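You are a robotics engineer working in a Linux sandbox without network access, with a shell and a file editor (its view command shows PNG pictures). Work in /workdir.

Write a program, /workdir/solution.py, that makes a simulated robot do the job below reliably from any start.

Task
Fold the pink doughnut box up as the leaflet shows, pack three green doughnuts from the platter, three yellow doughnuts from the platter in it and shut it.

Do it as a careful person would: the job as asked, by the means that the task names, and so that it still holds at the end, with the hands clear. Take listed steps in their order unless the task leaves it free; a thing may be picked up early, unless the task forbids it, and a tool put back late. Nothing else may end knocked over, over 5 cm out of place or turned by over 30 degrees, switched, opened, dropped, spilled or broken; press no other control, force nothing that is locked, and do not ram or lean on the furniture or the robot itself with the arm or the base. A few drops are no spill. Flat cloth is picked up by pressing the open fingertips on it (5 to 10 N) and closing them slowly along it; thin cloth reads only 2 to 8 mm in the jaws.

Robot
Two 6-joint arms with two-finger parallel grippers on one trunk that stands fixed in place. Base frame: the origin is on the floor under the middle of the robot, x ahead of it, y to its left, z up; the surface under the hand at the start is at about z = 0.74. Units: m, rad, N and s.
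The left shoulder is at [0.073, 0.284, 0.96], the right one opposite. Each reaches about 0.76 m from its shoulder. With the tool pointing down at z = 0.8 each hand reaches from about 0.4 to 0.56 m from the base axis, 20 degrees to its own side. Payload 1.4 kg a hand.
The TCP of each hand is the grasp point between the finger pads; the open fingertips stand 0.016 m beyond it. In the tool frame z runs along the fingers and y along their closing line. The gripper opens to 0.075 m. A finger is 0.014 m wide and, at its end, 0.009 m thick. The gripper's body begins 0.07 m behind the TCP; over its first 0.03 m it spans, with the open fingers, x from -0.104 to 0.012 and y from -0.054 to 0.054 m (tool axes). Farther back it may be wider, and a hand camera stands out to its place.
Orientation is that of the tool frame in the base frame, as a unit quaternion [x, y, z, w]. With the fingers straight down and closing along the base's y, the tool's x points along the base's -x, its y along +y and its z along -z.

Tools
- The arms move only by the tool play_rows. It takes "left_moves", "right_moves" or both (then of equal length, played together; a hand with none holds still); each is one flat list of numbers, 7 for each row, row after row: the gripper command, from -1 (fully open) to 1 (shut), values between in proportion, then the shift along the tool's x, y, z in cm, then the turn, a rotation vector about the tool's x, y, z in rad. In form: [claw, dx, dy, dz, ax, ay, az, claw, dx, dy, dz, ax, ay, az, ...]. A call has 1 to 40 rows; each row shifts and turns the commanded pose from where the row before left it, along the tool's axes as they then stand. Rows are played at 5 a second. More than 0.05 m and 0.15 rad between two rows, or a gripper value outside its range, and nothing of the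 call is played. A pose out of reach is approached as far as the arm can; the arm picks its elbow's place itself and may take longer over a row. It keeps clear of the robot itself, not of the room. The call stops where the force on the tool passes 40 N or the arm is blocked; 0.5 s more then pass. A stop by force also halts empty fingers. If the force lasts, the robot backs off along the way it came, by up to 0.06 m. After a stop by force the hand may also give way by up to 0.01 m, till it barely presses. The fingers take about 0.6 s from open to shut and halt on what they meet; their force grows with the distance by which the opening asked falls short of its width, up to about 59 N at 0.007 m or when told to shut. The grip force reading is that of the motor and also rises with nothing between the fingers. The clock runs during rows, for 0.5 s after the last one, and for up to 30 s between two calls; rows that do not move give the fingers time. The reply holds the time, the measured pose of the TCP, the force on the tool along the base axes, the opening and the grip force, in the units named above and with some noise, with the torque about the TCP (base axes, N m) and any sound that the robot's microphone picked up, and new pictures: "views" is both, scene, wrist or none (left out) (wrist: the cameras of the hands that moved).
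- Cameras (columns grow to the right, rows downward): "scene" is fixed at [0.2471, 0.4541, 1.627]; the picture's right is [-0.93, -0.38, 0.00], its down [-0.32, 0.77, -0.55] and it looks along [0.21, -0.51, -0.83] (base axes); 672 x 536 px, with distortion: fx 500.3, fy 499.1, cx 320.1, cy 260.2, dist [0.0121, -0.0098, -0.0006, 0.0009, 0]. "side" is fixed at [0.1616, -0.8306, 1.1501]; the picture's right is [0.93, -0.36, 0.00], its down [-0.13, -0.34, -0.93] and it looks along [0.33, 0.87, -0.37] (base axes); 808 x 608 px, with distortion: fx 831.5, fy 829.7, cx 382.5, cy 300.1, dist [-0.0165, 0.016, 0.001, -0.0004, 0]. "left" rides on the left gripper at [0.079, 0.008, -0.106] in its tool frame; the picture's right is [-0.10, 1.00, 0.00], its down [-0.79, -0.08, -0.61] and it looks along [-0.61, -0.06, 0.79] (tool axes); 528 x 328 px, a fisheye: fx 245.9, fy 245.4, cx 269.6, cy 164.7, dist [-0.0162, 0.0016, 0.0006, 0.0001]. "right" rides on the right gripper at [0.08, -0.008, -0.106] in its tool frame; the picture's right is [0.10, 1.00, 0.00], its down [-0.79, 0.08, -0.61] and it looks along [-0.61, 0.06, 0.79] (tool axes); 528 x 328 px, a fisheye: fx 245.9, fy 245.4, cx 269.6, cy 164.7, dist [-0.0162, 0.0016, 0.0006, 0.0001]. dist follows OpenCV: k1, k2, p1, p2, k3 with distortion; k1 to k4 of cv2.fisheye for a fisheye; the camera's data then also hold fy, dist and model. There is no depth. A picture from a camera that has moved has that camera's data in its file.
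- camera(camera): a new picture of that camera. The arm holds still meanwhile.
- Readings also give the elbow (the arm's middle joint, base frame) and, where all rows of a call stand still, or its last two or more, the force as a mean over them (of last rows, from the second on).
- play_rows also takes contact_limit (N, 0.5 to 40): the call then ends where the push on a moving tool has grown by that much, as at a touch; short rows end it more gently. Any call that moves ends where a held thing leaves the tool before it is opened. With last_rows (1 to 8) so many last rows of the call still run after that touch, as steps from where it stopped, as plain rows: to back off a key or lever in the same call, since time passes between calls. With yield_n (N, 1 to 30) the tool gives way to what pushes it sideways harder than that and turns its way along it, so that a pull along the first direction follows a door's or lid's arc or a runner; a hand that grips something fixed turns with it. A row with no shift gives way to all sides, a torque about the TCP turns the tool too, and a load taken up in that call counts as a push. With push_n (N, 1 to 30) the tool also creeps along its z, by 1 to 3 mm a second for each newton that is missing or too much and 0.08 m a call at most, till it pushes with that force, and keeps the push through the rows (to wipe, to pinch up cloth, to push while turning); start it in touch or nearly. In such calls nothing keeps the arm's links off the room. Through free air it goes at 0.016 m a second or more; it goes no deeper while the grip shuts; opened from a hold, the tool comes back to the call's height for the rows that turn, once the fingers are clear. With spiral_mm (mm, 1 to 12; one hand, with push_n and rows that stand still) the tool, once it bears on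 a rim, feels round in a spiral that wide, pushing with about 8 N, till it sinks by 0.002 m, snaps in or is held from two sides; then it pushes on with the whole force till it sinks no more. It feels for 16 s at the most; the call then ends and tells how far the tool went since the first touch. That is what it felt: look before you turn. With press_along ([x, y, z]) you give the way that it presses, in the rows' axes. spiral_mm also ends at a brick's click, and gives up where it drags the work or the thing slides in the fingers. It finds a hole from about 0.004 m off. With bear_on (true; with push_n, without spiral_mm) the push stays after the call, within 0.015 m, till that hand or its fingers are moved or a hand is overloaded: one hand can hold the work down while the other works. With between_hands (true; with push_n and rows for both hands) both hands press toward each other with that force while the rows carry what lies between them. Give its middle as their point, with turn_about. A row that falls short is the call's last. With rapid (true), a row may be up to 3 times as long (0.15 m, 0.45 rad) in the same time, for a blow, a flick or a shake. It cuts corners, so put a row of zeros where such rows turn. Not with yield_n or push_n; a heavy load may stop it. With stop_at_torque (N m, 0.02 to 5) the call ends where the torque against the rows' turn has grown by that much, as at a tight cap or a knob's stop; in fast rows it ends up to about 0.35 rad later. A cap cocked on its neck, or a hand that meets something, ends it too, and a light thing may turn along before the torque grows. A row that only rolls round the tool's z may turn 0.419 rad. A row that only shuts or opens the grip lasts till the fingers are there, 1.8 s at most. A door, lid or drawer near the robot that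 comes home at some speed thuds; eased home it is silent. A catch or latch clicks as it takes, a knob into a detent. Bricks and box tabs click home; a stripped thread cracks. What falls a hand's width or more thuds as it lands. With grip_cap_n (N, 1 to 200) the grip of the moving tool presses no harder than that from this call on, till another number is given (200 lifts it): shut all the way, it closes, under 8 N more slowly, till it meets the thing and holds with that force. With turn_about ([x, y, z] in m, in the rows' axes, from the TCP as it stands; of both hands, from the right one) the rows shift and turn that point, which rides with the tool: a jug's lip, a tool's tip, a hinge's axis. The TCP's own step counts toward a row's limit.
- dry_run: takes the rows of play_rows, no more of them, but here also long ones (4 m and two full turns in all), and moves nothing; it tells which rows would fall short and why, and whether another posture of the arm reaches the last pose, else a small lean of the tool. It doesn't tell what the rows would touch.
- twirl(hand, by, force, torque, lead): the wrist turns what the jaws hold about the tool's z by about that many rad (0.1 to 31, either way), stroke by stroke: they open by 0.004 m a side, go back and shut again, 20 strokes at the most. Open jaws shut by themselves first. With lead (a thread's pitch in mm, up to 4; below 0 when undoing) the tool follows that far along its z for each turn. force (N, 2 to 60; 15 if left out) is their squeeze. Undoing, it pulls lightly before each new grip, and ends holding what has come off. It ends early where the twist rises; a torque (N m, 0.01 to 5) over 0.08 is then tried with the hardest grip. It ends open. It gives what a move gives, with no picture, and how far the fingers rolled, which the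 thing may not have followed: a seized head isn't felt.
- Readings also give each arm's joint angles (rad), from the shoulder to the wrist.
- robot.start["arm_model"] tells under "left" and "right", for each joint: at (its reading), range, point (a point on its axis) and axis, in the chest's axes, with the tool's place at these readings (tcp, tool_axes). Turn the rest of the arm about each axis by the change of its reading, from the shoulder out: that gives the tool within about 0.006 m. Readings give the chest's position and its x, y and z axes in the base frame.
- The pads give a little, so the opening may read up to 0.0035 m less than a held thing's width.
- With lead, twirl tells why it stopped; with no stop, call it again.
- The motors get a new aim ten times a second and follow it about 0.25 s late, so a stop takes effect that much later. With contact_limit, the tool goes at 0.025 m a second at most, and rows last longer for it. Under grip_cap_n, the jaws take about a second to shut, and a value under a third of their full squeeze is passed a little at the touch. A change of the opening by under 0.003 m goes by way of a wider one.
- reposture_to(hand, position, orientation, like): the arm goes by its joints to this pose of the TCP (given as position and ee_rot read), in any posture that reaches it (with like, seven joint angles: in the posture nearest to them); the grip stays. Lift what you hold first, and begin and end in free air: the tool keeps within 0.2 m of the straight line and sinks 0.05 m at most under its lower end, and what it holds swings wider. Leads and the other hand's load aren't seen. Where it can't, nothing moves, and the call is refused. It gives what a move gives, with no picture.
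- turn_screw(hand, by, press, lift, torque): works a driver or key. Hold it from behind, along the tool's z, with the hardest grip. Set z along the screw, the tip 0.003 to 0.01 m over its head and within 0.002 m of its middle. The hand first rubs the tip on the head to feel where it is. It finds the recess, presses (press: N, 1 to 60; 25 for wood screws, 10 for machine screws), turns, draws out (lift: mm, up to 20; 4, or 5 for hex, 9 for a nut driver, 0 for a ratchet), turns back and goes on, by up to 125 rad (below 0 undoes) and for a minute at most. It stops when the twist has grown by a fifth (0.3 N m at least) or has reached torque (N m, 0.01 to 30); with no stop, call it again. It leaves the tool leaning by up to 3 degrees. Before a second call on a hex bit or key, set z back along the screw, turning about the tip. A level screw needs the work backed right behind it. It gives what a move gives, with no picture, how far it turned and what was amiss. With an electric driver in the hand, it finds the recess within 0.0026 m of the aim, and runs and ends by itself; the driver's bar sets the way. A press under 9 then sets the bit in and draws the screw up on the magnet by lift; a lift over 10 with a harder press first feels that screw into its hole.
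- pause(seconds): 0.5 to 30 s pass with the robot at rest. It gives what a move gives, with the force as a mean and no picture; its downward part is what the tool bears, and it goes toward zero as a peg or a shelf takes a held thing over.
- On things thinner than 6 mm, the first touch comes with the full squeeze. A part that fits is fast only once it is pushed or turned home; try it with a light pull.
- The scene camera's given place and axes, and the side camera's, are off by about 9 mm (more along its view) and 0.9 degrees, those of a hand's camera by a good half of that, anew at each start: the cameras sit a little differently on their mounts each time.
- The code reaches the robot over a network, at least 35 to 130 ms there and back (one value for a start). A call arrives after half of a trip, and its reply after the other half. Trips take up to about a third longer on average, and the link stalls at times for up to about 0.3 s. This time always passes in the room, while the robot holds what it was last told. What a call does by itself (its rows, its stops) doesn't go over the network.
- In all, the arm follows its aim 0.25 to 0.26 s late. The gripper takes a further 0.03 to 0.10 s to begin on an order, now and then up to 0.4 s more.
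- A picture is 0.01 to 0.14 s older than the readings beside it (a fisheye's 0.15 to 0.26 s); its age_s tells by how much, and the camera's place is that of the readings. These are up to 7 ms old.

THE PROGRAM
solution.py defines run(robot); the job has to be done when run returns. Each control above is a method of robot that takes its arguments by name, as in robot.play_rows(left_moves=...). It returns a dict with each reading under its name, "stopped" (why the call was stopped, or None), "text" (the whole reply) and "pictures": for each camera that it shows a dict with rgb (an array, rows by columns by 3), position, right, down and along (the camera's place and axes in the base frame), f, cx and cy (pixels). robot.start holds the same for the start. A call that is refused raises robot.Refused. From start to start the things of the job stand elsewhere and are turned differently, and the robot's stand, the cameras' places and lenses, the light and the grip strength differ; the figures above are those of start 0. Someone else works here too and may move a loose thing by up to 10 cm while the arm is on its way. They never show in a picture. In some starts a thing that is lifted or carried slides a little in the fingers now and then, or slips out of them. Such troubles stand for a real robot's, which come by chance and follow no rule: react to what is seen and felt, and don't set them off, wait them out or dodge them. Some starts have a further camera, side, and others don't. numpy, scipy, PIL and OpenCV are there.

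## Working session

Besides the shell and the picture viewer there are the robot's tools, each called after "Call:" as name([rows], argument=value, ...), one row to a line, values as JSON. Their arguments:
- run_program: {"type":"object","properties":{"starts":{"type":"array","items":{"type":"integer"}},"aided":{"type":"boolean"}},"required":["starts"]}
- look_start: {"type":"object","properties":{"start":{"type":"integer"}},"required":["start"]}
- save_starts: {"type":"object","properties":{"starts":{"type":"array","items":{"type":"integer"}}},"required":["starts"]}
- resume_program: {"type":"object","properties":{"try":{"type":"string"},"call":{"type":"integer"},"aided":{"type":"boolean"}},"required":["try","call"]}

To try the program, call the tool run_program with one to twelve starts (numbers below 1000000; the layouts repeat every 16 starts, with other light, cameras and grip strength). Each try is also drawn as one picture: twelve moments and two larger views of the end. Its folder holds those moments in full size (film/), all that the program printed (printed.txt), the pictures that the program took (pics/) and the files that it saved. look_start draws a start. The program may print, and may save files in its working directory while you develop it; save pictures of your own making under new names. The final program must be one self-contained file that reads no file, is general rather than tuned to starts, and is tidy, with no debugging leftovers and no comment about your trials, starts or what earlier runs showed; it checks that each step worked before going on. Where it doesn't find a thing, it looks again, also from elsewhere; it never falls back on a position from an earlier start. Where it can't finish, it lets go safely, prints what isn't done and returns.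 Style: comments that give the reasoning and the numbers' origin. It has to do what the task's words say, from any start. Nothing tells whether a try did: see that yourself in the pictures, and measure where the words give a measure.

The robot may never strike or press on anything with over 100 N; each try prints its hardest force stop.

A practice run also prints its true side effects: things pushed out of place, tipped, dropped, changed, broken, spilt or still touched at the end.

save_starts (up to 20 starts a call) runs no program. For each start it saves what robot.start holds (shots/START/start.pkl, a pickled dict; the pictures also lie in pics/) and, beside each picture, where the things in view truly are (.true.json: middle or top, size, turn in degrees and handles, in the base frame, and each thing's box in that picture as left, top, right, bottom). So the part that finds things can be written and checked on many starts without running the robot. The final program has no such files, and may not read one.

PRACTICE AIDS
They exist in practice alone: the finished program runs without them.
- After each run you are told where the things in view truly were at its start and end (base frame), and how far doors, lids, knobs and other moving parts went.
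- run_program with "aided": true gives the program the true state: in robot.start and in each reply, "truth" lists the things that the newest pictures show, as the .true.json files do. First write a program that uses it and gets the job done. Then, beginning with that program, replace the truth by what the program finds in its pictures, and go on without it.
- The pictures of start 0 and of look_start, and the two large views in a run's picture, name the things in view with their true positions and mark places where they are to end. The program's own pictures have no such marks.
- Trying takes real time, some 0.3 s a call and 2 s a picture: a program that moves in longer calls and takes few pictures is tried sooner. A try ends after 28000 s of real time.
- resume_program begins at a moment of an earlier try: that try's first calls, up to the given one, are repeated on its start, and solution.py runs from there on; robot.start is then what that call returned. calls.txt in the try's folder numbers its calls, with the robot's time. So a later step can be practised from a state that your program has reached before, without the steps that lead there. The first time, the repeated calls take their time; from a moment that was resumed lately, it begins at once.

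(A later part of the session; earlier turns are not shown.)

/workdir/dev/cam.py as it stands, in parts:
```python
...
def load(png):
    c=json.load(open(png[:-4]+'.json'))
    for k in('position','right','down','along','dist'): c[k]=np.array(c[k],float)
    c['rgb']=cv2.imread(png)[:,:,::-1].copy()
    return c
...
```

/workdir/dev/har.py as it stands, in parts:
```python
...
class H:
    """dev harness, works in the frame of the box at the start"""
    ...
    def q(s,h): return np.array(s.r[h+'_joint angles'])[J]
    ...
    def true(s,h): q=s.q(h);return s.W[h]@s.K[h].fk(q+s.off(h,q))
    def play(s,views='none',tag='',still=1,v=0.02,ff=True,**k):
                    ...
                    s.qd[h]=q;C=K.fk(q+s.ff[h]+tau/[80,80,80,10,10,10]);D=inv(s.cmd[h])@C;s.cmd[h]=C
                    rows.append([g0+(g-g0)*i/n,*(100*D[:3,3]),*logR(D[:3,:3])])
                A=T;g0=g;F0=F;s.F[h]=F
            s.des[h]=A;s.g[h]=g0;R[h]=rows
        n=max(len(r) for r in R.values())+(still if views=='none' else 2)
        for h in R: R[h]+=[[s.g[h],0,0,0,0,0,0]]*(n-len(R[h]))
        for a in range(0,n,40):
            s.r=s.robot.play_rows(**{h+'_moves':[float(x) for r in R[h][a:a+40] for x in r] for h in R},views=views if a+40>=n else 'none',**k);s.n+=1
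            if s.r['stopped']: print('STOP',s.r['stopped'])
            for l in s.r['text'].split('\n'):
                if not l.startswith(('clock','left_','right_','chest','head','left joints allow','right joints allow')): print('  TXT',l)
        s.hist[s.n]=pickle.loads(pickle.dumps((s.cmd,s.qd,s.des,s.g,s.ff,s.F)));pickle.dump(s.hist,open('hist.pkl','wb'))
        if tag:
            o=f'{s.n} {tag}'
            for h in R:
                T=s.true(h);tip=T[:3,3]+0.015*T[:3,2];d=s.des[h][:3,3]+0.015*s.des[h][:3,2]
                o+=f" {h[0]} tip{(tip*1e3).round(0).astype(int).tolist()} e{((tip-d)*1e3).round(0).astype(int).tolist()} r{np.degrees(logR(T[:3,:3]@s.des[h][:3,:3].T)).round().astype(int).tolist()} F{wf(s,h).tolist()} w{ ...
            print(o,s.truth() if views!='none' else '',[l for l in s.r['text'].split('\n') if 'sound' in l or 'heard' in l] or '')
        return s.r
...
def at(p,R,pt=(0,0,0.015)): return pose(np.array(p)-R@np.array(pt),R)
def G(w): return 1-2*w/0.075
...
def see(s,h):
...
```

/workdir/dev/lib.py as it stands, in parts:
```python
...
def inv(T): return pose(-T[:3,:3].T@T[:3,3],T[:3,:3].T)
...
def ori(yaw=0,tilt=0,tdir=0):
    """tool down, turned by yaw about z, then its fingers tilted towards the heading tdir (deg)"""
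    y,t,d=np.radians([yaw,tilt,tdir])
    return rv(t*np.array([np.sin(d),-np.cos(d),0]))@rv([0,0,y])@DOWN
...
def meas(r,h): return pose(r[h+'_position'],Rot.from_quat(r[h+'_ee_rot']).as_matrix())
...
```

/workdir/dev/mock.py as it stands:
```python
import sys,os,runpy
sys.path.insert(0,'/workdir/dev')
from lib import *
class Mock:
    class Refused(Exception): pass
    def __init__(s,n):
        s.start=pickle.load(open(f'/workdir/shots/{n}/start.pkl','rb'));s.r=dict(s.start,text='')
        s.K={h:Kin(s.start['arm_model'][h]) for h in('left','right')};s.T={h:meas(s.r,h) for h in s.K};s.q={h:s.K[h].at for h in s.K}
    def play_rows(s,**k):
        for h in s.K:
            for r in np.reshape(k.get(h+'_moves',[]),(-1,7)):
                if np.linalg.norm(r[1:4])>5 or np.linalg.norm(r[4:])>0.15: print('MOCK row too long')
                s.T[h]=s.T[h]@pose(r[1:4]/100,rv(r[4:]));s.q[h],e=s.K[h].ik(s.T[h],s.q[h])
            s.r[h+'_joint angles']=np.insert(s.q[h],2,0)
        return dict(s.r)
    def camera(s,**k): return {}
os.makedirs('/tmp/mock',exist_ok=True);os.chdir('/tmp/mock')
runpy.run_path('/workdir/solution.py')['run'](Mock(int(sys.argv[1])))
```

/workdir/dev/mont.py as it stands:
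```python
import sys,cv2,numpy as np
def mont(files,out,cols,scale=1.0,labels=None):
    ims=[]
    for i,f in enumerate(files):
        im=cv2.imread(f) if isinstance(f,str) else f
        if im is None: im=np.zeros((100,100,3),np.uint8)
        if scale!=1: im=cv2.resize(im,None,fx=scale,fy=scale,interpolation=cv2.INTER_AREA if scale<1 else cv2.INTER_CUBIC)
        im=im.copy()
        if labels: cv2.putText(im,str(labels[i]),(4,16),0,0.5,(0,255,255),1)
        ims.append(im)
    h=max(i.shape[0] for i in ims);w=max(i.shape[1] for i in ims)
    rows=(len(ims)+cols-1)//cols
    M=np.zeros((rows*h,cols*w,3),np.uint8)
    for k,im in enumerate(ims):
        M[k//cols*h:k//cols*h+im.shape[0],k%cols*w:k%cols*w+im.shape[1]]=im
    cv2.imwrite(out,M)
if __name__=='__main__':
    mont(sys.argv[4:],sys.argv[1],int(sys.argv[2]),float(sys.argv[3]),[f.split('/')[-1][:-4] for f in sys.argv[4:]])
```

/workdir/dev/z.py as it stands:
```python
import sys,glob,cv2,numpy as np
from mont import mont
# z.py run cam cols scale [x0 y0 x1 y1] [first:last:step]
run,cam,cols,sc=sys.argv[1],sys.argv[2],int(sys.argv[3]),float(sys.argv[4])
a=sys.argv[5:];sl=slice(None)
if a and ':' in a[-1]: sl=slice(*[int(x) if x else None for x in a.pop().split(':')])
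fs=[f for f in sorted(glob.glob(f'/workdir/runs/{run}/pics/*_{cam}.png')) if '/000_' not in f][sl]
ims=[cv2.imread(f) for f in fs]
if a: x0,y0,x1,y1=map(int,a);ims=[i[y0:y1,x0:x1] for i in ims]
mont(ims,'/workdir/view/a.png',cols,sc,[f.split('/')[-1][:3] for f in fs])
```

View /workdir/start0/pics/000_scene.png

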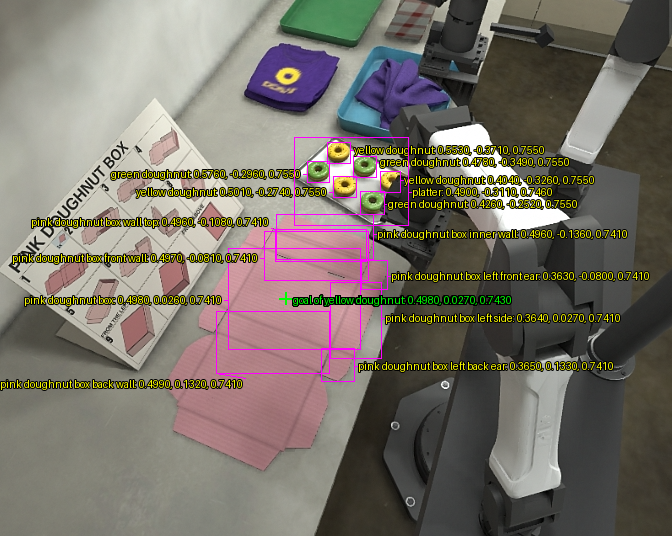

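View /workdir/start0/pics/000_side.png

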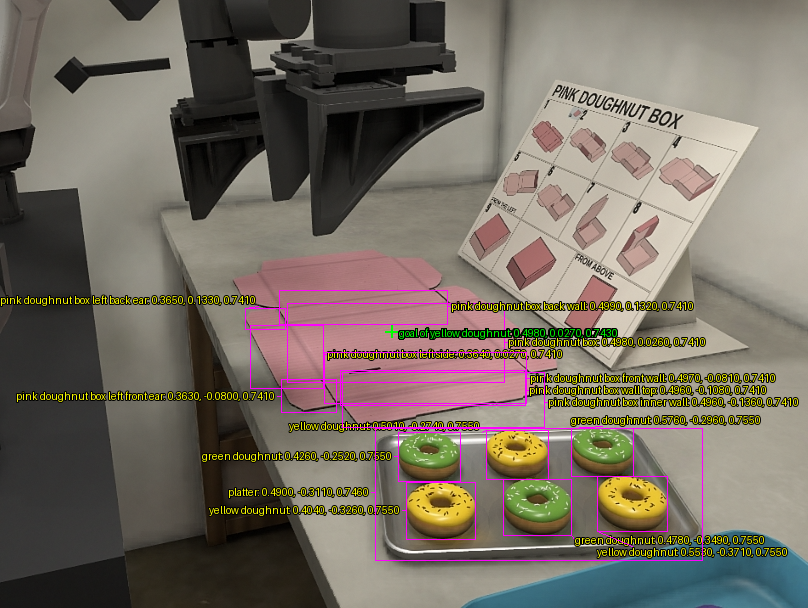

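```bash
cd /workdir; cat > solution.py <<'E'
import sys,os; sys.path.insert(0,'/workdir/dev')
from har import *
def run(robot):
    s=H(robot,0);X=-0.135;N=20;Y0=0.079;Lf=0.0574
    def L(a,w,z,g,F,yi=0.066,u=1):
        pt=(0,-w/2,0.015);R=ori(0,a,90)
        lift=max(0,0.008*np.sin(np.radians(a)))
        return (at([X,yi,z+lift],R,pt),g,F,(0,-u*(w/2+0.004),0.015))
    s.play(left=[L(-3,0.075,0.08,-1,(0,0,0)),L(-3,0.075,0.015,-1,(0,0,0))],tag='low')
    s.play(left=[L(-3,0.075,0.0035,-1,(0,0,-3),u=0),L(-3,0.075,0.0035,-1,(0,0,-10),u=0),L(-3,0.075,0.0035,-1,(0,0,-N),u=0.7)],tag='press',v=0.005,views='wrist');see(s,'left')
    s.g['left']=G(0.066)
    s.play(left=[L(-3,0.069,0.0035,G(0.066),(0,0,-N),yi=0.067,u=0.8)]*2,tag='pinch',views='wrist');see(s,'left')
    for th,wc in((6,0.066),(12,0.0629),(20,0.0629),(28,0.0598),(38,0.0567),(50,0.0536)):
        w=wc+0.0025;t=np.radians(th);ez=Lf*np.sin(t)-0.003
        yi=Y0+Lf*np.cos(t)-np.sqrt(w*w-ez*ez);a=np.degrees(np.arcsin(ez/w))
        s.g['left']=G(wc)
        s.play(left=[L(a,w,0.0035,G(wc),(0,0,-N),yi)],tag=f'th{th} a{a:.0f} yi{yi*1e3:.0f}',v=0.003,views='wrist')
    s.g['left']=-1
    s.play(left=[L(a,w,0.0035,-1,(0,0,-5),yi),L(a,w,0.06,-1,(0,0,0),yi)],tag='off',views='wrist')
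E
python3 dev/mock.py 0 2>&1| grep -c unreach
```

```text
8
```

Call:
run_program(starts=[0], aided=true)

```text
start 0: the program ran to its end; ended at 19 s after 10 calls; force stops 0; side effects: box left side is still touched; picture: runs/028_start0/film.png
truly, at the start (base frame, m): pink doughnut box middle [0.498, 0.026, 0.741], turned -1.0 degrees; green doughnut middle [0.426, -0.252, 0.755], turned 73.0 degrees; pink doughnut box inside top [0.498, 0.027, 0.743], turned -1.0 degrees; green doughnut middle [0.478, -0.349, 0.755], turned -74.0 degrees; green doughnut middle [0.576, -0.296, 0.755], turned -3.0 degrees; yellow doughnut middle [0.553, -0.371, 0.755], turned 68.0 degrees; yellow doughnut middle [0.501, -0.274, 0.755], turned -145.0 degrees; yellow doughnut middle [0.404, -0.326, 0.755], turned 144.0 degrees; pink doughnut box left front ear middle [0.363, -0.08, 0.741], turned to -0.0 degrees (shut 90.0, open 0.0); pink doughnut box left side middle [0.364, 0.027, 0.741], turned to 0.0 degrees (shut 90.0, open 0.0); pink doughnut box left back ear middle [0.365, 0.133, 0.741], turned to 0.0 degrees (shut 90.0, open 0.0); pink doughnut box front wall middle [0.497, -0.081, 0.741], turned to -0.0 degrees (shut 90.0, open 0.0); pink doughnut box wall top middle [0.496, -0.108, 0.741], turned to -0.0 degrees (shut 90.0, open 0.0); pink doughnut box inner wall middle [0.496, -0.136, 0.741], turned to -0.0 degrees (shut 90.0, open 0.0); platter middle [0.49, -0.311, 0.746], turned -107.0 degrees; pink doughnut box back wall middle [0.499, 0.132, 0.741], turned to -0.0 degrees (shut 90.0, open 0.0)
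truly, at the end (base frame, m): pink doughnut box middle [0.506, 0.022, 0.742], turned 1.0 degrees; green doughnut middle [0.426, -0.252, 0.755], turned 73.0 degrees; pink doughnut box inside top [0.506, 0.024, 0.743], turned 1.0 degrees; green doughnut middle [0.478, -0.349, 0.755], turned -74.0 degrees; green doughnut middle [0.576, -0.296, 0.755], turned -3.0 degrees; yellow doughnut middle [0.553, -0.371, 0.755], turned 68.0 degrees; yellow doughnut middle [0.501, -0.274, 0.755], turned -145.0 degrees; yellow doughnut middle [0.404, -0.326, 0.755], turned 144.0 degrees; pink doughnut box left back ear middle [0.372, 0.126, 0.746], turned to 9.3 degrees (shut 90.0, open 0.0); pink doughnut box left side middle [0.373, 0.021, 0.741], turned to -0.0 degrees (shut 90.0, open 0.0); pink doughnut box left lid wing middle [0.381, 0.231, 0.742], turned to 0.0 degrees (shut 90.0, open 0.0); pink doughnut box back wall middle [0.505, 0.128, 0.741], turned to 0.0 degrees (shut 90.0, open 0.0); pink doughnut box lid middle [0.504, 0.229, 0.742], turned to -0.0 degrees (shut 90.0, open 0.0); pink doughnut box left front ear middle [0.374, -0.087, 0.742], turned to 0.0 degrees (shut 90.0, open 0.0); pink doughnut box front wall middle [0.507, -0.084, 0.742], turned to 0.0 degrees (shut 90.0, open 0.0); pink doughnut box lid flap middle [0.503, 0.326, 0.742], turned to -0.0 degrees (shut 90.0, open 0.0)
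truly, parts that move: pink doughnut box left front ear turns from 90 (shut) to 0 (open) degrees: -0 at the start, -0 to -0 on the way, 0 at the end; pink doughnut box left side turns from 90 (shut) to 0 (open) degrees: 0 at the start, -0.2 to 0 on the way, -0 at the end; pink doughnut box left back ear turns from 90 (shut) to 0 (open) degrees: 0 at the start, 0 to 29.9 on the way, 9.3 at the end; pink doughnut box front wall turns from 90 (shut) to 0 (open) degrees: -0 at the start, -0 to 0.1 on the way, 0 at the end; pink doughnut box wall top turns from 90 (shut) to 0 (open) degrees: -0 at the start, -0 to -0 on the way, -0 at the end; pink doughnut box inner wall turns from 90 (shut) to 0 (open) degrees: -0 at the start, -0 to -0 on the way, -0 at the end; pink doughnut box back wall turns from 90 (shut) to 0 (open) degrees: -0 at the start, -0 to 0.1 on the way, 0 at the end; pink doughnut box left lid wing turns from 90 (shut) to 0 (open) degrees: 0 at the start, 0 to 0 on the way, 0 at the end
1 low l tip[-137, 105, 12] e[-2, 2, -1] r[0, 0, 0] F[0.3, 0.4, 1.5] w75.0 g0  
2 press l tip[-136, 108, 2] e[-1, 4, 0] r[2, 0, 0] F[0.7, -1.5, 23.1] w74.6 g0  box[0, 0, 2] y-1 t0 
   see 160 0.16 cam [[-136.8, 67.9, 3.2], [-136.5, 142.5, 0.5]] kin [[-136.4, 70.4, 2.6], [-136.5, 145.0, 0.7]]
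3 pinch l tip[-138, 105, 1] e[-3, 4, 0] r[2, 0, 0] F[0.8, -1.4, 22.9] w67.8 g12  box[0, 1, 2] y-1 t0 
   see 163 0.16 cam [[-136.2, 68.7, 3.2], [-136.4, 136.4, 0.9]] kin [[-137.6, 71.6, 2.2], [-137.4, 139.3, 0.5]]
4 th6 a3 yi68 l tip[-137, 105, 5] e[-2, 3, 0] r[1, 1, 0] F[0.6, -3.3, 22.8] w67.2 g10  box[0, 1, 2] y-1 t0 lbe=6.2 
5 th12 a8 yi70 l tip[-136, 105, 8] e[-1, 2, -1] r[1, 0, 0] F[0.5, -3.4, 21.2] w64.7 g13  box[0, 1, 2] y-1 t0 lbe=12.5 
6 th20 a15 yi70 l tip[-137, 103, 12] e[-2, 2, -1] r[0, 0, 0] F[0.1, -3.3, 19.6] w64.1 g9  box[0, 1, 2] y-1 t0 lbe=20.9 
7 th28 a23 yi72 l tip[-137, 101, 17] e[-2, 0, -2] r[0, 0, 0] F[-0.2, -2.9, 18.6] w61.1 g9  box[0, 1, 2] y-1 t0 lbe=29.9 
8 th38 a33 yi75 l tip[-136, 97, 20] e[-1, -2, -4] r[0, 0, 0] F[-0.6, -2.0, 17.9] w55.2 g0  box[1, -1, 2] y0 t0 lbe=9.3 
unreach left th50 a47 yi78 0.024 [0.692  1.3024 0.8229 1.6029 2.1192 0.9209]
9 th50 a47 yi78 l tip[-135, 90, 24] e[0, -6, -6] r[-1, 0, 0] F[-1.4, -1.5, 19.5] w52.1 g0  box[1, 0, 2] y0 t0 lbe=9.3 
unreach left off 0.024 [0.692  1.302  0.8229 1.6028 2.1194 0.9209]
unreach left off 0.024 [0.692  1.302  0.8229 1.6028 2.1194 0.9209]
unreach left off 0.024 [0.692  1.302  0.8229 1.6028 2.1194 0.9209]
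unreach left off 0.024 [0.692  1.302  0.8229 1.6028 2.1194 0.9209]
unreach left off 0.038 [0.692  1.2673 0.8122 1.6028 2.1194 0.9209]
unreach left off 0.055 [0.692  1.2398 0.7837 1.6027 2.1195 0.9209]
unreach left off 0.077 [0.692  1.2229 0.7286 1.6025 2.1196 0.9209]
  TXT left hand out of reach, approached as far as the arm can: row 6 (row 6: joint 4 at its end (1 is at the shoulder); short by 0.023 m and 0.035 rad)
10 off l tip[-127, 92, 37] e[8, -4, -49] r[-2, -2, -2] F[-5.3, 9.2, -5.0] w74.7 g0  box[8, -4, 2] y1 t0 lbe=9.3
```

```bash
cd /workdir
cat > dev/pin.py <<'E'
from har import *
def tool(u,a,sg):
    """u outward unit (xy); roll a (deg) raises the outer finger; sg=+1: tool y along u"""
    u=np.array([u[0],u[1],0.]);z=np.array([0,0,-1.]);a=np.radians(a)
    yo=np.cos(a)*u-np.sin(a)*z;zz=np.cos(a)*z+np.sin(a)*u
    y=sg*yo;return np.c_[np.cross(y,zz),y,zz]
def pp(h,u,sg,d,a,w,N,g=None,z=0.003,c=1.0):
    R=tool(u,a,sg);u3=np.array([u[0],u[1],0.])
    p=np.array([h[0],h[1],z+max(0,0.007*np.sin(np.radians(a)))])-d*u3
    return (at(p,R,(0,-sg*w/2,0.015)),G(w) if g is None else g,(0,0,-N),(0,-sg*c*(w/2+0.004),0.015))
def stroke(s,hand,h,u,sg,L,th0,steps,N=20,d0=0.018,look='wrist',tag='',a0=None):
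    t0=np.radians(th0);hc=L*np.sin(t0)
    if a0 is None: a0=-2.5
    w0=min(0.075,d0+L*np.cos(t0)+0.010);P=lambda *a,**k:pp(h,u,sg,*a,**k)
    s.play(**{hand:[P(d0,a0,w0,0,z=max(0.03,hc+0.02)),P(d0,a0,w0,0,z=0.012)]})
    s.play(**{hand:[P(d0,a0,w0,3,c=0),P(d0,a0,w0,10,c=0),P(d0,a0,w0,N,c=0.7)]},v=0.005,tag='press',views='wrist' if th0==0 else 'none')
    if th0==0: see(s,hand)
    w=d0+L*np.cos(t0)-0.002;wc=w-0.0025;s.g[hand]=G(wc)
    s.play(**{hand:[P(d0-0.002,a0,w,N,g=G(wc),c=0.8)]*2},tag='pinch')
    w=s.r[hand+'_grip_width']+0.0005
    for grp in steps:
        path=[]
        for th,dw in grp:
            wc-=dw;w-=dw;t=np.radians(th);ez=L*np.sin(t)-0.003;D=np.hypot(w,hc)
            d=np.sqrt(D*D-ez*ez)-L*np.cos(t);a=np.degrees(np.arcsin(ez/D)-np.arctan2(hc,w))
            path.append(P(d,a,w,N,g=G(wc),c=1.6))
        s.play(**{hand:path},tag=f'{tag}th{th} a{a:.0f} d{d*1e3:.0f}',v=0.01,views=look)
    s.g[hand]=G(min(0.075,w+0.02))
    s.play(**{hand:[P(d,a,min(0.075,w+0.02),5)]*2+[P(d,a,min(0.075,w+0.02),0,z=0.02),P(d,0,0.075,0,z=0.08)]},tag='off',views='wrist')
E
cat > solution.py <<'E'
import sys,os; sys.path.insert(0,'/workdir/dev')
from pin import *
def run(robot):
    s=H(robot,3);h=(0.109,0.02);u=(1,0);sg=-1
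    s.play(left=[pp(h,u,sg,0.018,0,0.075,0,z=0.1)])
    stroke(s,'left',h,u,sg,0.0487,0,[[(8,0.0031),(16,0.0031)],[(25,0.0031),(34,0.0031)],[(44,0.0031)]],N=22)
E
python3 dev/mock.py 3 2>&1| grep -v see | cut -c1-150 | tail; python3 - <<'E'
import pickle,numpy as np
for n in (0,3):
    s=pickle.load(open(f'/workdir/shots/{n}/start.pkl','rb'));print(s['left_position'],s['left_ee_rot'],s['left_joint angles'],s['right_position'])
print(s['arm_model']['left'])
E
```

```text
  TXT 
4 pinch l tip[102, 43, -58] e[-23, 23, -59] r[6, 3, 0] F[0.0, 0.0, 0.0] w74.9 g0  
  TXT 
5 th16 a9 d22 l tip[91, 45, -43] e[-31, 25, -52] r[8, 5, 0] F[0.0, 0.0, 0.0] w74.9 g0  
  TXT 
6 th34 a23 d18 l tip[46, 50, -44] e[-75, 30, -61] r[8, 14, -1] F[0.0, 0.0, 0.0] w74.9 g0  
  TXT 
7 th44 a31 d16 l tip[21, 52, -50] e[-98, 32, -72] r[9, 19, -1] F[0.0, 0.0, 0.0] w74.9 g0  
  TXT 
8 off l tip[130, 21, 76] e[0, 1, -4] r[0, 1, 0] F[0.0, 0.0, 0.0] w74.9 g0  
[0.2714, -0.019, 0.9546] [0.002, 1.0, -0.004, 0.0] [0.894, 0.538, 0.0, 1.241, 1.358, 1.566, 0.89] [0.2926, -0.3421, 1.0288]
[0.2722, 0.0274, 0.9918] [0.002, 1.0, 0.0, 0.003] [0.819, 0.398, 0.0, 1.299, 1.442, 1.574, 0.815] [0.3265, -0.222, 0.9748]
{'at': [0.81891, 0.39794, 0.0, 1.29765, 1.44112, 1.57516, 0.81577], 'range': [[-2.58309, 3.01942], [-1.53589, 2.05949], [0.0, 0.0], [0.03491, 3.05433], [-1.53589, 1.53589], [0.03491, 3.10669], [-2.05949, 2.05949]], 'point': [[0.06, 0.3, -0.0409], [0.0736, 0.2854, 0.0], [0.0736, 0.2854, 0.0], [0.1435, 0.2106, 0.2434], [0.3147, 0.0276, 0.2724], [0.3419, -0.0015, 0.1986], [0.3151, 0.0274, 0.1631]], 'axis': [[0.0, 0.0, -1.0], [0.7304, 0.683, 0.0], [0.0, 0.0, 0.0], [0.7304, 0.683, 0.0], [0.7304, 0.683, 0.0], [0.683, -0.7304, 0.0047], [-0.0063, 0.0005, 1.0]], 'slides': [False, False, False, False, False, False, False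], 'tcp': [0.272, 0.0274, 0.0318], 'tool_axes': [[-1.0, 0.0032, -0.0063], [0.0032, 1.0, -0.0005], [0.0063, -0.0005, -1.0]]}
```

Call:
run_program(starts=[3], aided=true)

```text
start 3: the program ran to its end; ended at 19 s after 8 calls; force stops 0; side effects: none; picture: runs/029_start3/film.png
truly, at the start (base frame, m): pink doughnut box middle [0.355, 0.124, 0.741], turned -8.0 degrees; green doughnut middle [0.46, -0.286, 0.755], turned -77.0 degrees; pink doughnut box inside top [0.356, 0.126, 0.743], turned -8.0 degrees; green doughnut middle [0.464, -0.13, 0.755], turned -1.0 degrees; green doughnut middle [0.384, -0.206, 0.755], turned -148.0 degrees; yellow doughnut middle [0.462, -0.208, 0.755], turned 141.0 degrees; yellow doughnut middle [0.382, -0.284, 0.755], turned -6.0 degrees; yellow doughnut middle [0.386, -0.128, 0.755], turned 70.0 degrees; platter middle [0.423, -0.207, 0.746], turned 179.0 degrees; pink doughnut box left front ear middle [0.209, 0.035, 0.741], turned to -0.0 degrees (shut 90.0, open 0.0); pink doughnut box front wall middle [0.341, 0.018, 0.741], turned to -0.0 degrees (shut 90.0, open 0.0); pink doughnut box wall top middle [0.338, -0.009, 0.741], turned to -0.0 degrees (shut 90.0, open 0.0); pink doughnut box inner wall middle [0.334, -0.036, 0.741], turned to -0.0 degrees (shut 90.0, open 0.0); pink doughnut box left side middle [0.223, 0.141, 0.741], turned to 0.0 degrees (shut 90.0, open 0.0); pink doughnut box right front ear middle [0.474, 0.0, 0.741], turned to -0.0 degrees (shut 90.0, open 0.0); pink doughnut box left back ear middle [0.237, 0.246, 0.741], turned to 0.0 degrees (shut 90.0, open 0.0)
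truly, at the end (base frame, m): pink doughnut box middle [0.356, 0.124, 0.741], turned -8.0 degrees; green doughnut middle [0.46, -0.286, 0.755], turned -77.0 degrees; pink doughnut box inside top [0.356, 0.125, 0.743], turned -8.0 degrees; green doughnut middle [0.464, -0.13, 0.755], turned -1.0 degrees; green doughnut middle [0.384, -0.206, 0.755], turned -148.0 degrees; yellow doughnut middle [0.462, -0.208, 0.755], turned 141.0 degrees; yellow doughnut middle [0.382, -0.284, 0.755], turned -6.0 degrees; yellow doughnut middle [0.386, -0.128, 0.755], turned 70.0 degrees; box leaflet middle [0.666, 0.098, 0.873], turned -96.0 degrees; pink doughnut box right side middle [0.488, 0.106, 0.746], turned to 9.4 degrees (shut 90.0, open 0.0); pink doughnut box right back ear middle [0.501, 0.211, 0.746], turned to 0.4 degrees (shut 90.0, open 0.0); platter middle [0.423, -0.207, 0.746], turned 179.0 degrees; pink doughnut box right front ear middle [0.474, 0.0, 0.746], turned to 0.2 degrees (shut 90.0, open 0.0); pink doughnut box back wall middle [0.37, 0.229, 0.742], turned to 0.0 degrees (shut 90.0, open 0.0); pink doughnut box right lid wing middle [0.506, 0.316, 0.742], turned to 0.0 degrees (shut 90.0, open 0.0); pink doughnut box inner wall middle [0.335, -0.036, 0.742], turned to 0.0 degrees (shut 90.0, open 0.0)
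truly, parts that move: pink doughnut box left front ear turns from 90 (shut) to 0 (open) degrees: -0 at the start, -0 to -0 on the way, -0 at the end; pink doughnut box front wall turns from 90 (shut) to 0 (open) degrees: -0 at the start, -0 to 0.6 on the way, 0.4 at the end; pink doughnut box wall top turns from 90 (shut) to 0 (open) degrees: -0 at the start, -0 to -0 on the way, 0 at the end; pink doughnut box inner wall turns from 90 (shut) to 0 (open) degrees: -0 at the start, -0 to -0 on the way, 0 at the end; pink doughnut box left side turns from 90 (shut) to 0 (open) degrees: 0 at the start, 0 to 0 on the way, 0 at the end; pink doughnut box right front ear turns from 90 (shut) to 0 (open) degrees: -0 at the start, -0 to 0.2 on the way, 0.2 at the end; pink doughnut box left back ear turns from 90 (shut) to 0 (open) degrees: 0 at the start, 0 to 0 on the way, 0 at the end; pink doughnut box right side turns from 90 (shut) to 0 (open) degrees: 0 at the start, 0 to 18.1 on the way, 9.4 at the end
3 press l tip[123, 21, -4] e[-6, 1, -6] r[0, 1, 0] F[-1.9, 0.2, 22.4] w74.7 g0  box[0, 0, 1] y-8 t0 
   see 68 0.14 cam [[161.0, 22.3, 0.5], [86.3, 22.0, 2.9]] kin [[160.2, 21.4, -6.4], [85.6, 21.3, -2.2]]
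4 pinch l tip[124, 21, -3] e[-1, 1, -5] r[0, 0, 0] F[-2.0, -0.1, 20.0] w64.3 g13  
5 th16 a10 d11 l tip[124, 21, 5] e[-3, 1, -4] r[0, 0, 0] F[-4.0, -0.3, 21.5] w58.7 g13  box[0, 1, 1] y-8 t0 rs=18.1 fw=0.6 
6 th34 a28 d6 l tip[118, 23, 10] e[-9, 3, -9] r[1, 2, 0] F[-3.1, -0.3, 20.2] w49.3 g0  box[-2, 1, 1] y-7 t0 rs=9.4 
STOP stopped in row 4 (left hand): the arm was blocked (hand on something outside); the commanded pose is now the measured one
  TXT stops so far: 1
  TXT stopped in row 4 (left hand): the arm was blocked (hand on something outside); the commanded pose is now the measured one
7 th44 a39 d3 l tip[122, 18, 23] e[-3, -2, 0] r[-1, 0, 0] F[-2.9, -0.4, 21.7] w46.3 g0  box[1, 0, 1] y-8 t0 rs=9.4 
  TXT stops so far: 1
8 off l tip[184, 19, 203] e[41, -1, 123] r[-9, -22, 2] F[-3.2, 6.2, 32.5] w73.3 g0  box[1, 0, 1] y-8 t0 rs=9.4
```

```bash
cd /workdir; python3 - <<'E'
s=open('dev/har.py').read()
s=s.replace("""            if s.r['stopped']: print('STOP',s.r['stopped'])
""","""            if s.r['stopped']:
                print('STOP',s.r['stopped'])
                for h in R: s.cmd[h]=meas(s.r,h);s.qd[h]=s.q(h);s.des[h]=s.true(h);s.F.pop(h,None)
                break
""").replace("if not l.startswith(('clock',","if l and not l.startswith(('stop','clock',")
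open('dev/har.py','w').write(s)
E
cat >> dev/pin.py <<'E'
def hold(h,u,sg,L,th,a,so,w,F,g=None,M=0.35,up=0):
    """edge at overlap so on the outer pad, flap at th, roll a"""
    R=tool(u,a,sg);u3=np.array([u[0],u[1],0.]);t=np.radians(th);Z=np.array([0,0,1.]);h3=np.array([h[0],h[1],0.0015])
    E=h3+(L*np.cos(t)+0.0015*np.sin(t))*u3+(L*np.sin(t)-0.0015*np.cos(t)+up)*Z
    T=at(E,R,(0,sg*w/2,0.015-so));p=h3-u3*(M/max(F,1) if F else 0)
    return (T,G(w) if g is None else g,(0,0,-F),(inv(T)@np.r_[p,1])[:3])
def wof(th,a,so): x=np.radians(th-a);return (0.003+so*np.cos(x))/np.sin(x)
def thof(w,a,so): return a+np.degrees(np.arctan2(so,w)+np.arcsin(min(1,0.003/np.hypot(w,so))))
def close(s,hand,h,u,sg,L,th0,ths,a=-3,F=6,tag='',over=()):
    so=min(0.03,L*np.sin(np.radians(th0))-0.001);w=wof(th0,a,so);Hd=lambda *x,**k:hold(h,u,sg,L,*x,**k)
    def shifted(P,o): T=P[0].copy();T[:2,3]+=np.array(u)*o;return (T,*P[1:])
    wo=min(0.075,w+0.014)
    s.play(**{hand:[shifted(Hd(th0,a,so,wo,0,up=0.035),0.007),shifted(Hd(th0,a,so,wo,0,up=0.004),0.007)]})
    s.play(**{hand:[shifted(Hd(th0,a,so,wo,F if so<0.015 else 0,M=0),0.007)]},tag='down',views='wrist')
    for t1 in ths:
        w1=wof(t1,a,so);n=max(1,int((w-w1)/0.0032));path=[]
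        for x in np.linspace(w,w1,n+1)[0 if t1==ths[0] else 1:]:
            th=thof(x,a,so);sq=min(0.007,0.5/np.hypot(x,so)/8400)
            path.append(Hd(th,a,so,x,F,g=G(max(0,x-sq)) if t1<85 or x>w1 else 1))
        w=w1;s.play(**{hand:path},tag=f'{tag}th{t1} w{w*1e3:.1f}',v=0.02,views='wrist')
    for a in over:
        th=90+a;s.play(**{hand:[Hd(th,a,so,0.003,F,g=1)]},tag=f'over{a}',v=0.005,views='wrist')
    wo=0.05
    s.play(**{hand:[shifted(Hd(th,a,so,wo,0),0.02)]*2+[shifted(Hd(th,a,so,wo,0,up=0.04),0.02)]},tag='off',views='wrist')
    return [t['now'] for t in s.r['truth'] if t['name'].endswith(s.name)][0]
E
cat > solution.py <<'E'
import sys,os; sys.path.insert(0,'/workdir/dev')
from pin import *
def run(robot):
    s=H(robot,3,('029_start3',6));h=(0.107,0.02);u=(1,0);sg=-1;s.name='right side';L=0.0487
    s.play(left=[pp(h,u,sg,0.006,20,0.05,8),pp(h,u,sg,0.006,10,0.06,0,z=0.03)],tag='up',views='wrist')
    t=close(s,'left',h,u,sg,L,9.4,[20,35,55])
    t=close(s,'left',h,u,sg,L,t,[60,87],over=(10,22))
E
true
```

```text
(no output)
```

Call:
resume_program(try="029_start3", call=6, aided=true)

```text
start 3: the program ran to its end; ended at 38 s after 14 calls; force stops 1, the hardest at 40 N; side effects: none; picture: runs/030_start3/film.png
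truly, at the start (base frame, m): pink doughnut box middle [0.355, 0.124, 0.741], turned -8.0 degrees; green doughnut middle [0.46, -0.286, 0.755], turned -77.0 degrees; pink doughnut box inside top [0.356, 0.126, 0.743], turned -8.0 degrees; green doughnut middle [0.464, -0.13, 0.755], turned -1.0 degrees; green doughnut middle [0.384, -0.206, 0.755], turned -148.0 degrees; yellow doughnut middle [0.462, -0.208, 0.755], turned 141.0 degrees; yellow doughnut middle [0.382, -0.284, 0.755], turned -6.0 degrees; yellow doughnut middle [0.386, -0.128, 0.755], turned 70.0 degrees; platter middle [0.423, -0.207, 0.746], turned 179.0 degrees; pink doughnut box left front ear middle [0.209, 0.035, 0.741], turned to -0.0 degrees (shut 90.0, open 0.0); pink doughnut box front wall middle [0.341, 0.018, 0.741], turned to -0.0 degrees (shut 90.0, open 0.0); pink doughnut box wall top middle [0.338, -0.009, 0.741], turned to -0.0 degrees (shut 90.0, open 0.0); pink doughnut box inner wall middle [0.334, -0.036, 0.741], turned to -0.0 degrees (shut 90.0, open 0.0); pink doughnut box left side middle [0.223, 0.141, 0.741], turned to 0.0 degrees (shut 90.0, open 0.0); pink doughnut box right front ear middle [0.474, 0.0, 0.741], turned to -0.0 degrees (shut 90.0, open 0.0); pink doughnut box left back ear middle [0.237, 0.246, 0.741], turned to 0.0 degrees (shut 90.0, open 0.0)
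truly, at the end (base frame, m): pink doughnut box middle [0.334, 0.127, 0.741], turned -9.0 degrees; green doughnut middle [0.46, -0.286, 0.755], turned -77.0 degrees; pink doughnut box inside top [0.335, 0.129, 0.743], turned -9.0 degrees; green doughnut middle [0.464, -0.13, 0.755], turned -1.0 degrees; green doughnut middle [0.384, -0.206, 0.755], turned -148.0 degrees; yellow doughnut middle [0.462, -0.208, 0.755], turned 141.0 degrees; yellow doughnut middle [0.382, -0.284, 0.755], turned -6.0 degrees; yellow doughnut middle [0.386, -0.128, 0.755], turned 70.0 degrees; pink doughnut box right side middle [0.466, 0.107, 0.742], turned to 0.0 degrees (shut 90.0, open 0.0); pink doughnut box right back ear middle [0.482, 0.211, 0.742], turned to 0.5 degrees (shut 90.0, open 0.0); pink doughnut box right front ear middle [0.45, 0.001, 0.742], turned to 0.1 degrees (shut 90.0, open 0.0); box leaflet middle [0.667, 0.098, 0.873], turned -96.0 degrees; pink doughnut box back wall middle [0.351, 0.232, 0.742], turned to 0.0 degrees (shut 90.0, open 0.0); pink doughnut box front wall middle [0.318, 0.022, 0.742], turned to 0.1 degrees (shut 90.0, open 0.0); pink doughnut box right lid wing middle [0.488, 0.316, 0.742], turned to 0.0 degrees (shut 90.0, open 0.0); pink doughnut box wall top middle [0.314, -0.005, 0.742], turned to 0.0 degrees (shut 90.0, open 0.0)
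truly, parts that move: pink doughnut box left front ear turns from 90 (shut) to 0 (open) degrees: -0 at the start, -0 to -0 on the way, -0 at the end; pink doughnut box front wall turns from 90 (shut) to 0 (open) degrees: -0 at the start, -0 to 0.3 on the way, 0.1 at the end; pink doughnut box wall top turns from 90 (shut) to 0 (open) degrees: -0 at the start, -0 to -0 on the way, 0 at the end; pink doughnut box inner wall turns from 90 (shut) to 0 (open) degrees: -0 at the start, -0 to -0 on the way, -0 at the end; pink doughnut box left side turns from 90 (shut) to 0 (open) degrees: 0 at the start, 0 to 0 on the way, 0 at the end; pink doughnut box right front ear turns from 90 (shut) to 0 (open) degrees: -0 at the start, -0 to 0.1 on the way, 0.1 at the end; pink doughnut box left back ear turns from 90 (shut) to 0 (open) degrees: 0 at the start, 0 to 0 on the way, 0 at the end; pink doughnut box right side turns from 90 (shut) to 0 (open) degrees: 0 at the start, 0 to 1.5 on the way, 0 at the end
7 up l tip[177, 7, 78] e[47, -13, 42] r[-7, 5, 1] F[-16.7, 5.7, 25.9] w59.6 g0  box[-19, 1, 2] y-9 t0 
9 down l tip[168, 5, 24] e[36, -15, 22] r[-6, 4, 1] F[-11.4, 3.2, 25.0] w59.6 g0  box[-19, 1, 2] y-9 t0 
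10 th20 w24.1 l tip[192, 7, 33] e[52, -13, 23] r[-6, 1, 1] F[-16.1, 3.7, 24.2] w22.3 g0  box[-19, 1, 2] y-9 t0 
11 th35 w13.8 l tip[193, 7, 43] e[52, -13, 22] r[-6, 1, 1] F[-17.7, 3.6, 22.8] w9.1 g0  box[-19, 1, 2] y-9 t0 
12 th55 w7.9 l tip[179, 7, 56] e[47, -13, 22] r[-6, 2, 1] F[-14.5, 3.6, 23.8] w2.7 g0  box[-19, 1, 2] y-9 t0 
  TXT left hand out of reach, approached as far as the arm can: row 5 (row 5: joint 4 at its end (1 is at the shoulder); short by 0.014 m and 0.0 rad)
13 off l tip[179, 6, 88] e[48, -14, 13] r[-7, 2, 1] F[-11.7, 2.1, 16.7] w49.9 g0  box[-19, 1, 2] y-9 t0 
15 down l tip[172, 1, 0] e[35, -19, -3] r[-6, 3, 1] F[-9.2, 0.9, 18.9] w51.7 g0  box[-19, 1, 2] y-9 t0 
  TXT left hand out of reach, approached as far as the arm can: row 11 (row 11: the arm can't take that pose from this posture; short by 0.02 m and 0.017 rad)
16 th60 w2.9 l tip[205, 3, 8] e[74, -17, -36] r[-6, -1, 1] F[-13.9, 0.3, 12.2] w0.0 g42  box[-19, 1, 2] y-9 t0 
  TXT left hand out of reach, approached as far as the arm can: row 1 (row 1: the arm can't take that pose from this posture; short by 0.016 m and 0.0 rad)
17 th87 w3.0 l tip[201, 3, 1] e[63, -17, -38] r[-6, 0, 1] F[-12.9, -0.3, 12.0] w0.0 g42  box[-19, 1, 2] y-9 t0 
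18 over10 l tip[143, 10, 16] e[45, -10, -34] r[-5, 3, 1] F[-4.4, -2.7, 7.5] w0.0 g42  box[-21, 2, 2] y-9 t0 
19 over22 l tip[123, 10, 10] e[35, -10, -38] r[-5, 6, 1] F[-2.3, -4.7, 0.2] w0.0 g42  box[-21, 2, 2] y-9 t0 
20 off l tip[146, 7, 62] e[59, -13, -16] r[-7, 1, 2] F[-1.1, -4.5, 0.1] w49.3 g0  box[-21, 0, 1] y-9 t0
```

```bash
cd /workdir; cat runs/030_start3/calls.txt | cut -c1-120 | head -9; cat > solution.py <<'E'
import sys,os; sys.path.insert(0,'/workdir/dev')
from pin import *
def run(robot):
    s=H(robot,3);h=(0.109,0.02);u=(1,0);sg=-1;s.name='right side';L=0.0487
    s.play(left=[pp(h,u,sg,0.018,0,0.075,0,z=0.1)])
    stroke(s,'left',h,u,sg,0.0487,0,[[(8,0.0031),(16,0.0031)],[(22,0.0031)],[(27,0.0)],[(32,0.0031)]],N=15,d0=0.022)
    t=[t['now'] for t in s.r['truth'] if t['name'].endswith(s.name)][0]
    if t<4: return
    t=close(s,'left',h,u,sg,L,t,[20,35,55])
    if t<4: return
    t=close(s,'left',h,u,sg,L,t,[60,87],over=(10,22))
E
true
```

```text
1 3.8 s play_rows
2 5.6 s play_rows
3 8.2 s play_rows
4 9.5 s play_rows
5 10.3 s play_rows
6 12.1 s play_rows
7 14.6 s play_rows
8 16.4 s play_rows
9 17.8 s play_rows
```

Call:
run_program(starts=[3], aided=true)

```text
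start 3: the program ran to its end; ended at 17 s after 9 calls; force stops 0; side effects: none; picture: runs/031_start3/film.png
truly, at the start (base frame, m): pink doughnut box middle [0.355, 0.124, 0.741], turned -8.0 degrees; green doughnut middle [0.46, -0.286, 0.755], turned -77.0 degrees; pink doughnut box inside top [0.356, 0.126, 0.743], turned -8.0 degrees; green doughnut middle [0.464, -0.13, 0.755], turned -1.0 degrees; green doughnut middle [0.384, -0.206, 0.755], turned -148.0 degrees; yellow doughnut middle [0.462, -0.208, 0.755], turned 141.0 degrees; yellow doughnut middle [0.382, -0.284, 0.755], turned -6.0 degrees; yellow doughnut middle [0.386, -0.128, 0.755], turned 70.0 degrees; platter middle [0.423, -0.207, 0.746], turned 179.0 degrees; pink doughnut box left front ear middle [0.209, 0.035, 0.741], turned to -0.0 degrees (shut 90.0, open 0.0); pink doughnut box front wall middle [0.341, 0.018, 0.741], turned to -0.0 degrees (shut 90.0, open 0.0); pink doughnut box wall top middle [0.338, -0.009, 0.741], turned to -0.0 degrees (shut 90.0, open 0.0); pink doughnut box inner wall middle [0.334, -0.036, 0.741], turned to -0.0 degrees (shut 90.0, open 0.0); pink doughnut box left side middle [0.223, 0.141, 0.741], turned to 0.0 degrees (shut 90.0, open 0.0); pink doughnut box right front ear middle [0.474, 0.0, 0.741], turned to -0.0 degrees (shut 90.0, open 0.0); pink doughnut box left back ear middle [0.237, 0.246, 0.741], turned to 0.0 degrees (shut 90.0, open 0.0)
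truly, at the end (base frame, m): pink doughnut box middle [0.354, 0.125, 0.741], turned -7.0 degrees; green doughnut middle [0.46, -0.286, 0.755], turned -77.0 degrees; pink doughnut box inside top [0.354, 0.127, 0.743], turned -7.0 degrees; green doughnut middle [0.464, -0.13, 0.755], turned -1.0 degrees; green doughnut middle [0.384, -0.206, 0.755], turned -148.0 degrees; yellow doughnut middle [0.462, -0.208, 0.755], turned 141.0 degrees; yellow doughnut middle [0.382, -0.284, 0.755], turned -6.0 degrees; yellow doughnut middle [0.386, -0.128, 0.755], turned 70.0 degrees; pink doughnut box right side middle [0.487, 0.108, 0.742], turned to 0.2 degrees (shut 90.0, open 0.0); pink doughnut box right back ear middle [0.5, 0.212, 0.742], turned to 0.1 degrees (shut 90.0, open 0.0); pink doughnut box right front ear middle [0.473, 0.001, 0.742], turned to -0.0 degrees (shut 90.0, open 0.0); box leaflet middle [0.666, 0.098, 0.873], turned -96.0 degrees; pink doughnut box back wall middle [0.368, 0.23, 0.741], turned to 0.0 degrees (shut 90.0, open 0.0); pink doughnut box front wall middle [0.34, 0.02, 0.742], turned to 0.1 degrees (shut 90.0, open 0.0); pink doughnut box right lid wing middle [0.504, 0.318, 0.742], turned to 0.0 degrees (shut 90.0, open 0.0); pink doughnut box wall top middle [0.337, -0.008, 0.742], turned to -0.0 degrees (shut 90.0, open 0.0)
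truly, parts that move: pink doughnut box left front ear turns from 90 (shut) to 0 (open) degrees: -0 at the start, -0 to -0 on the way, -0 at the end; pink doughnut box front wall turns from 90 (shut) to 0 (open) degrees: -0 at the start, -0 to 0.1 on the way, 0.1 at the end; pink doughnut box wall top turns from 90 (shut) to 0 (open) degrees: -0 at the start, -0 to -0 on the way, -0 at the end; pink doughnut box inner wall turns from 90 (shut) to 0 (open) degrees: -0 at the start, -0 to -0 on the way, -0 at the end; pink doughnut box left side turns from 90 (shut) to 0 (open) degrees: 0 at the start, 0 to 0 on the way, 0 at the end; pink doughnut box right front ear turns from 90 (shut) to 0 (open) degrees: -0 at the start, -0 to -0 on the way, -0 at the end; pink doughnut box left back ear turns from 90 (shut) to 0 (open) degrees: 0 at the start, 0 to 0 on the way, 0 at the end; pink doughnut box right side turns from 90 (shut) to 0 (open) degrees: 0 at the start, 0 to 1.1 on the way, 0.2 at the end
3 press l tip[120, 22, -3] e[-5, 2, -5] r[0, 1, 0] F[-1.3, 0.4, 15.6] w74.8 g0  box[0, 0, 1] y-8 t0 
   see 64 0.16 cam [[157.2, 23.3, 0.3], [82.4, 22.6, 2.7]] kin [[157.0, 22.1, -5.1], [82.3, 21.7, -1.2]]
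4 pinch l tip[122, 22, -2] e[-1, 2, -4] r[0, 0, 0] F[-1.5, 0.2, 14.4] w67.3 g7  
5 th16 a10 d14 l tip[122, 20, 5] e[-4, 0, -4] r[0, 0, 0] F[-2.7, -0.5, 14.2] w59.5 g0  box[-2, 1, 1] y-8 t0 
6 th22 a15 d11 l tip[120, 21, 8] e[-6, 1, -5] r[0, 1, 0] F[-2.5, -0.4, 13.9] w56.6 g0  box[-2, 1, 1] y-8 t0 
7 th27 a19 d12 l tip[119, 21, 11] e[-6, 1, -4] r[0, 1, 0] F[-2.5, -0.4, 13.8] w56.4 g0  box[-2, 1, 1] y-8 t0 
8 th32 a24 d9 l tip[117, 22, 12] e[-8, 2, -5] r[0, 1, 0] F[-3.2, -0.0, 14.7] w53.4 g0  box[-1, 1, 1] y-7 t0 
9 off l tip[136, 19, 80] e[-1, -1, 0] r[0, 0, 0] F[0.3, -0.0, -0.1] w75.2 g0  box[-1, 1, 1] y-7 t0
```

```bash
cd /workdir/dev; python3 z.py 028_start0 left 3 3.2 310 150 440 250 1:7
```

```text
(no output)
```

View /workdir/view/a.png

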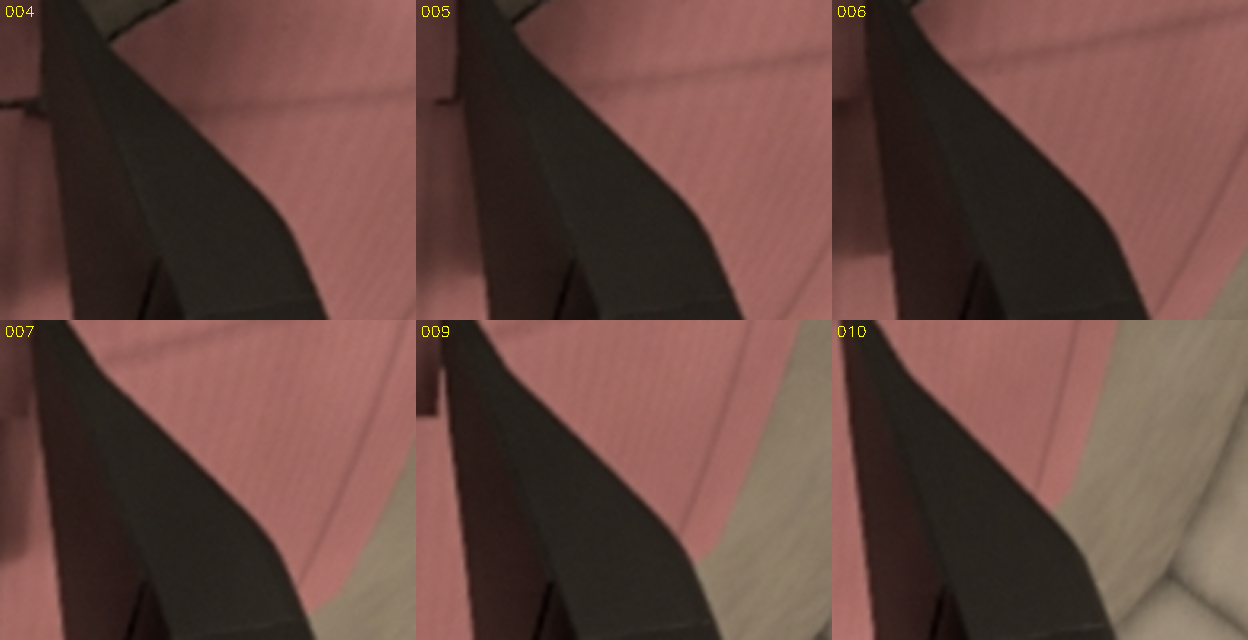

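```bash
cd /workdir/dev; ls ../runs/028_start0/pics | grep left.png | tr '\n' ' '; python3 z.py 028_start0 left 4 5 295 110 355 165 0:8
```

```text
000_left.png 002_left.png 004_left.png 005_left.png 006_left.png 007_left.png 009_left.png 010_left.png 011_left.png 012_left.png 
```

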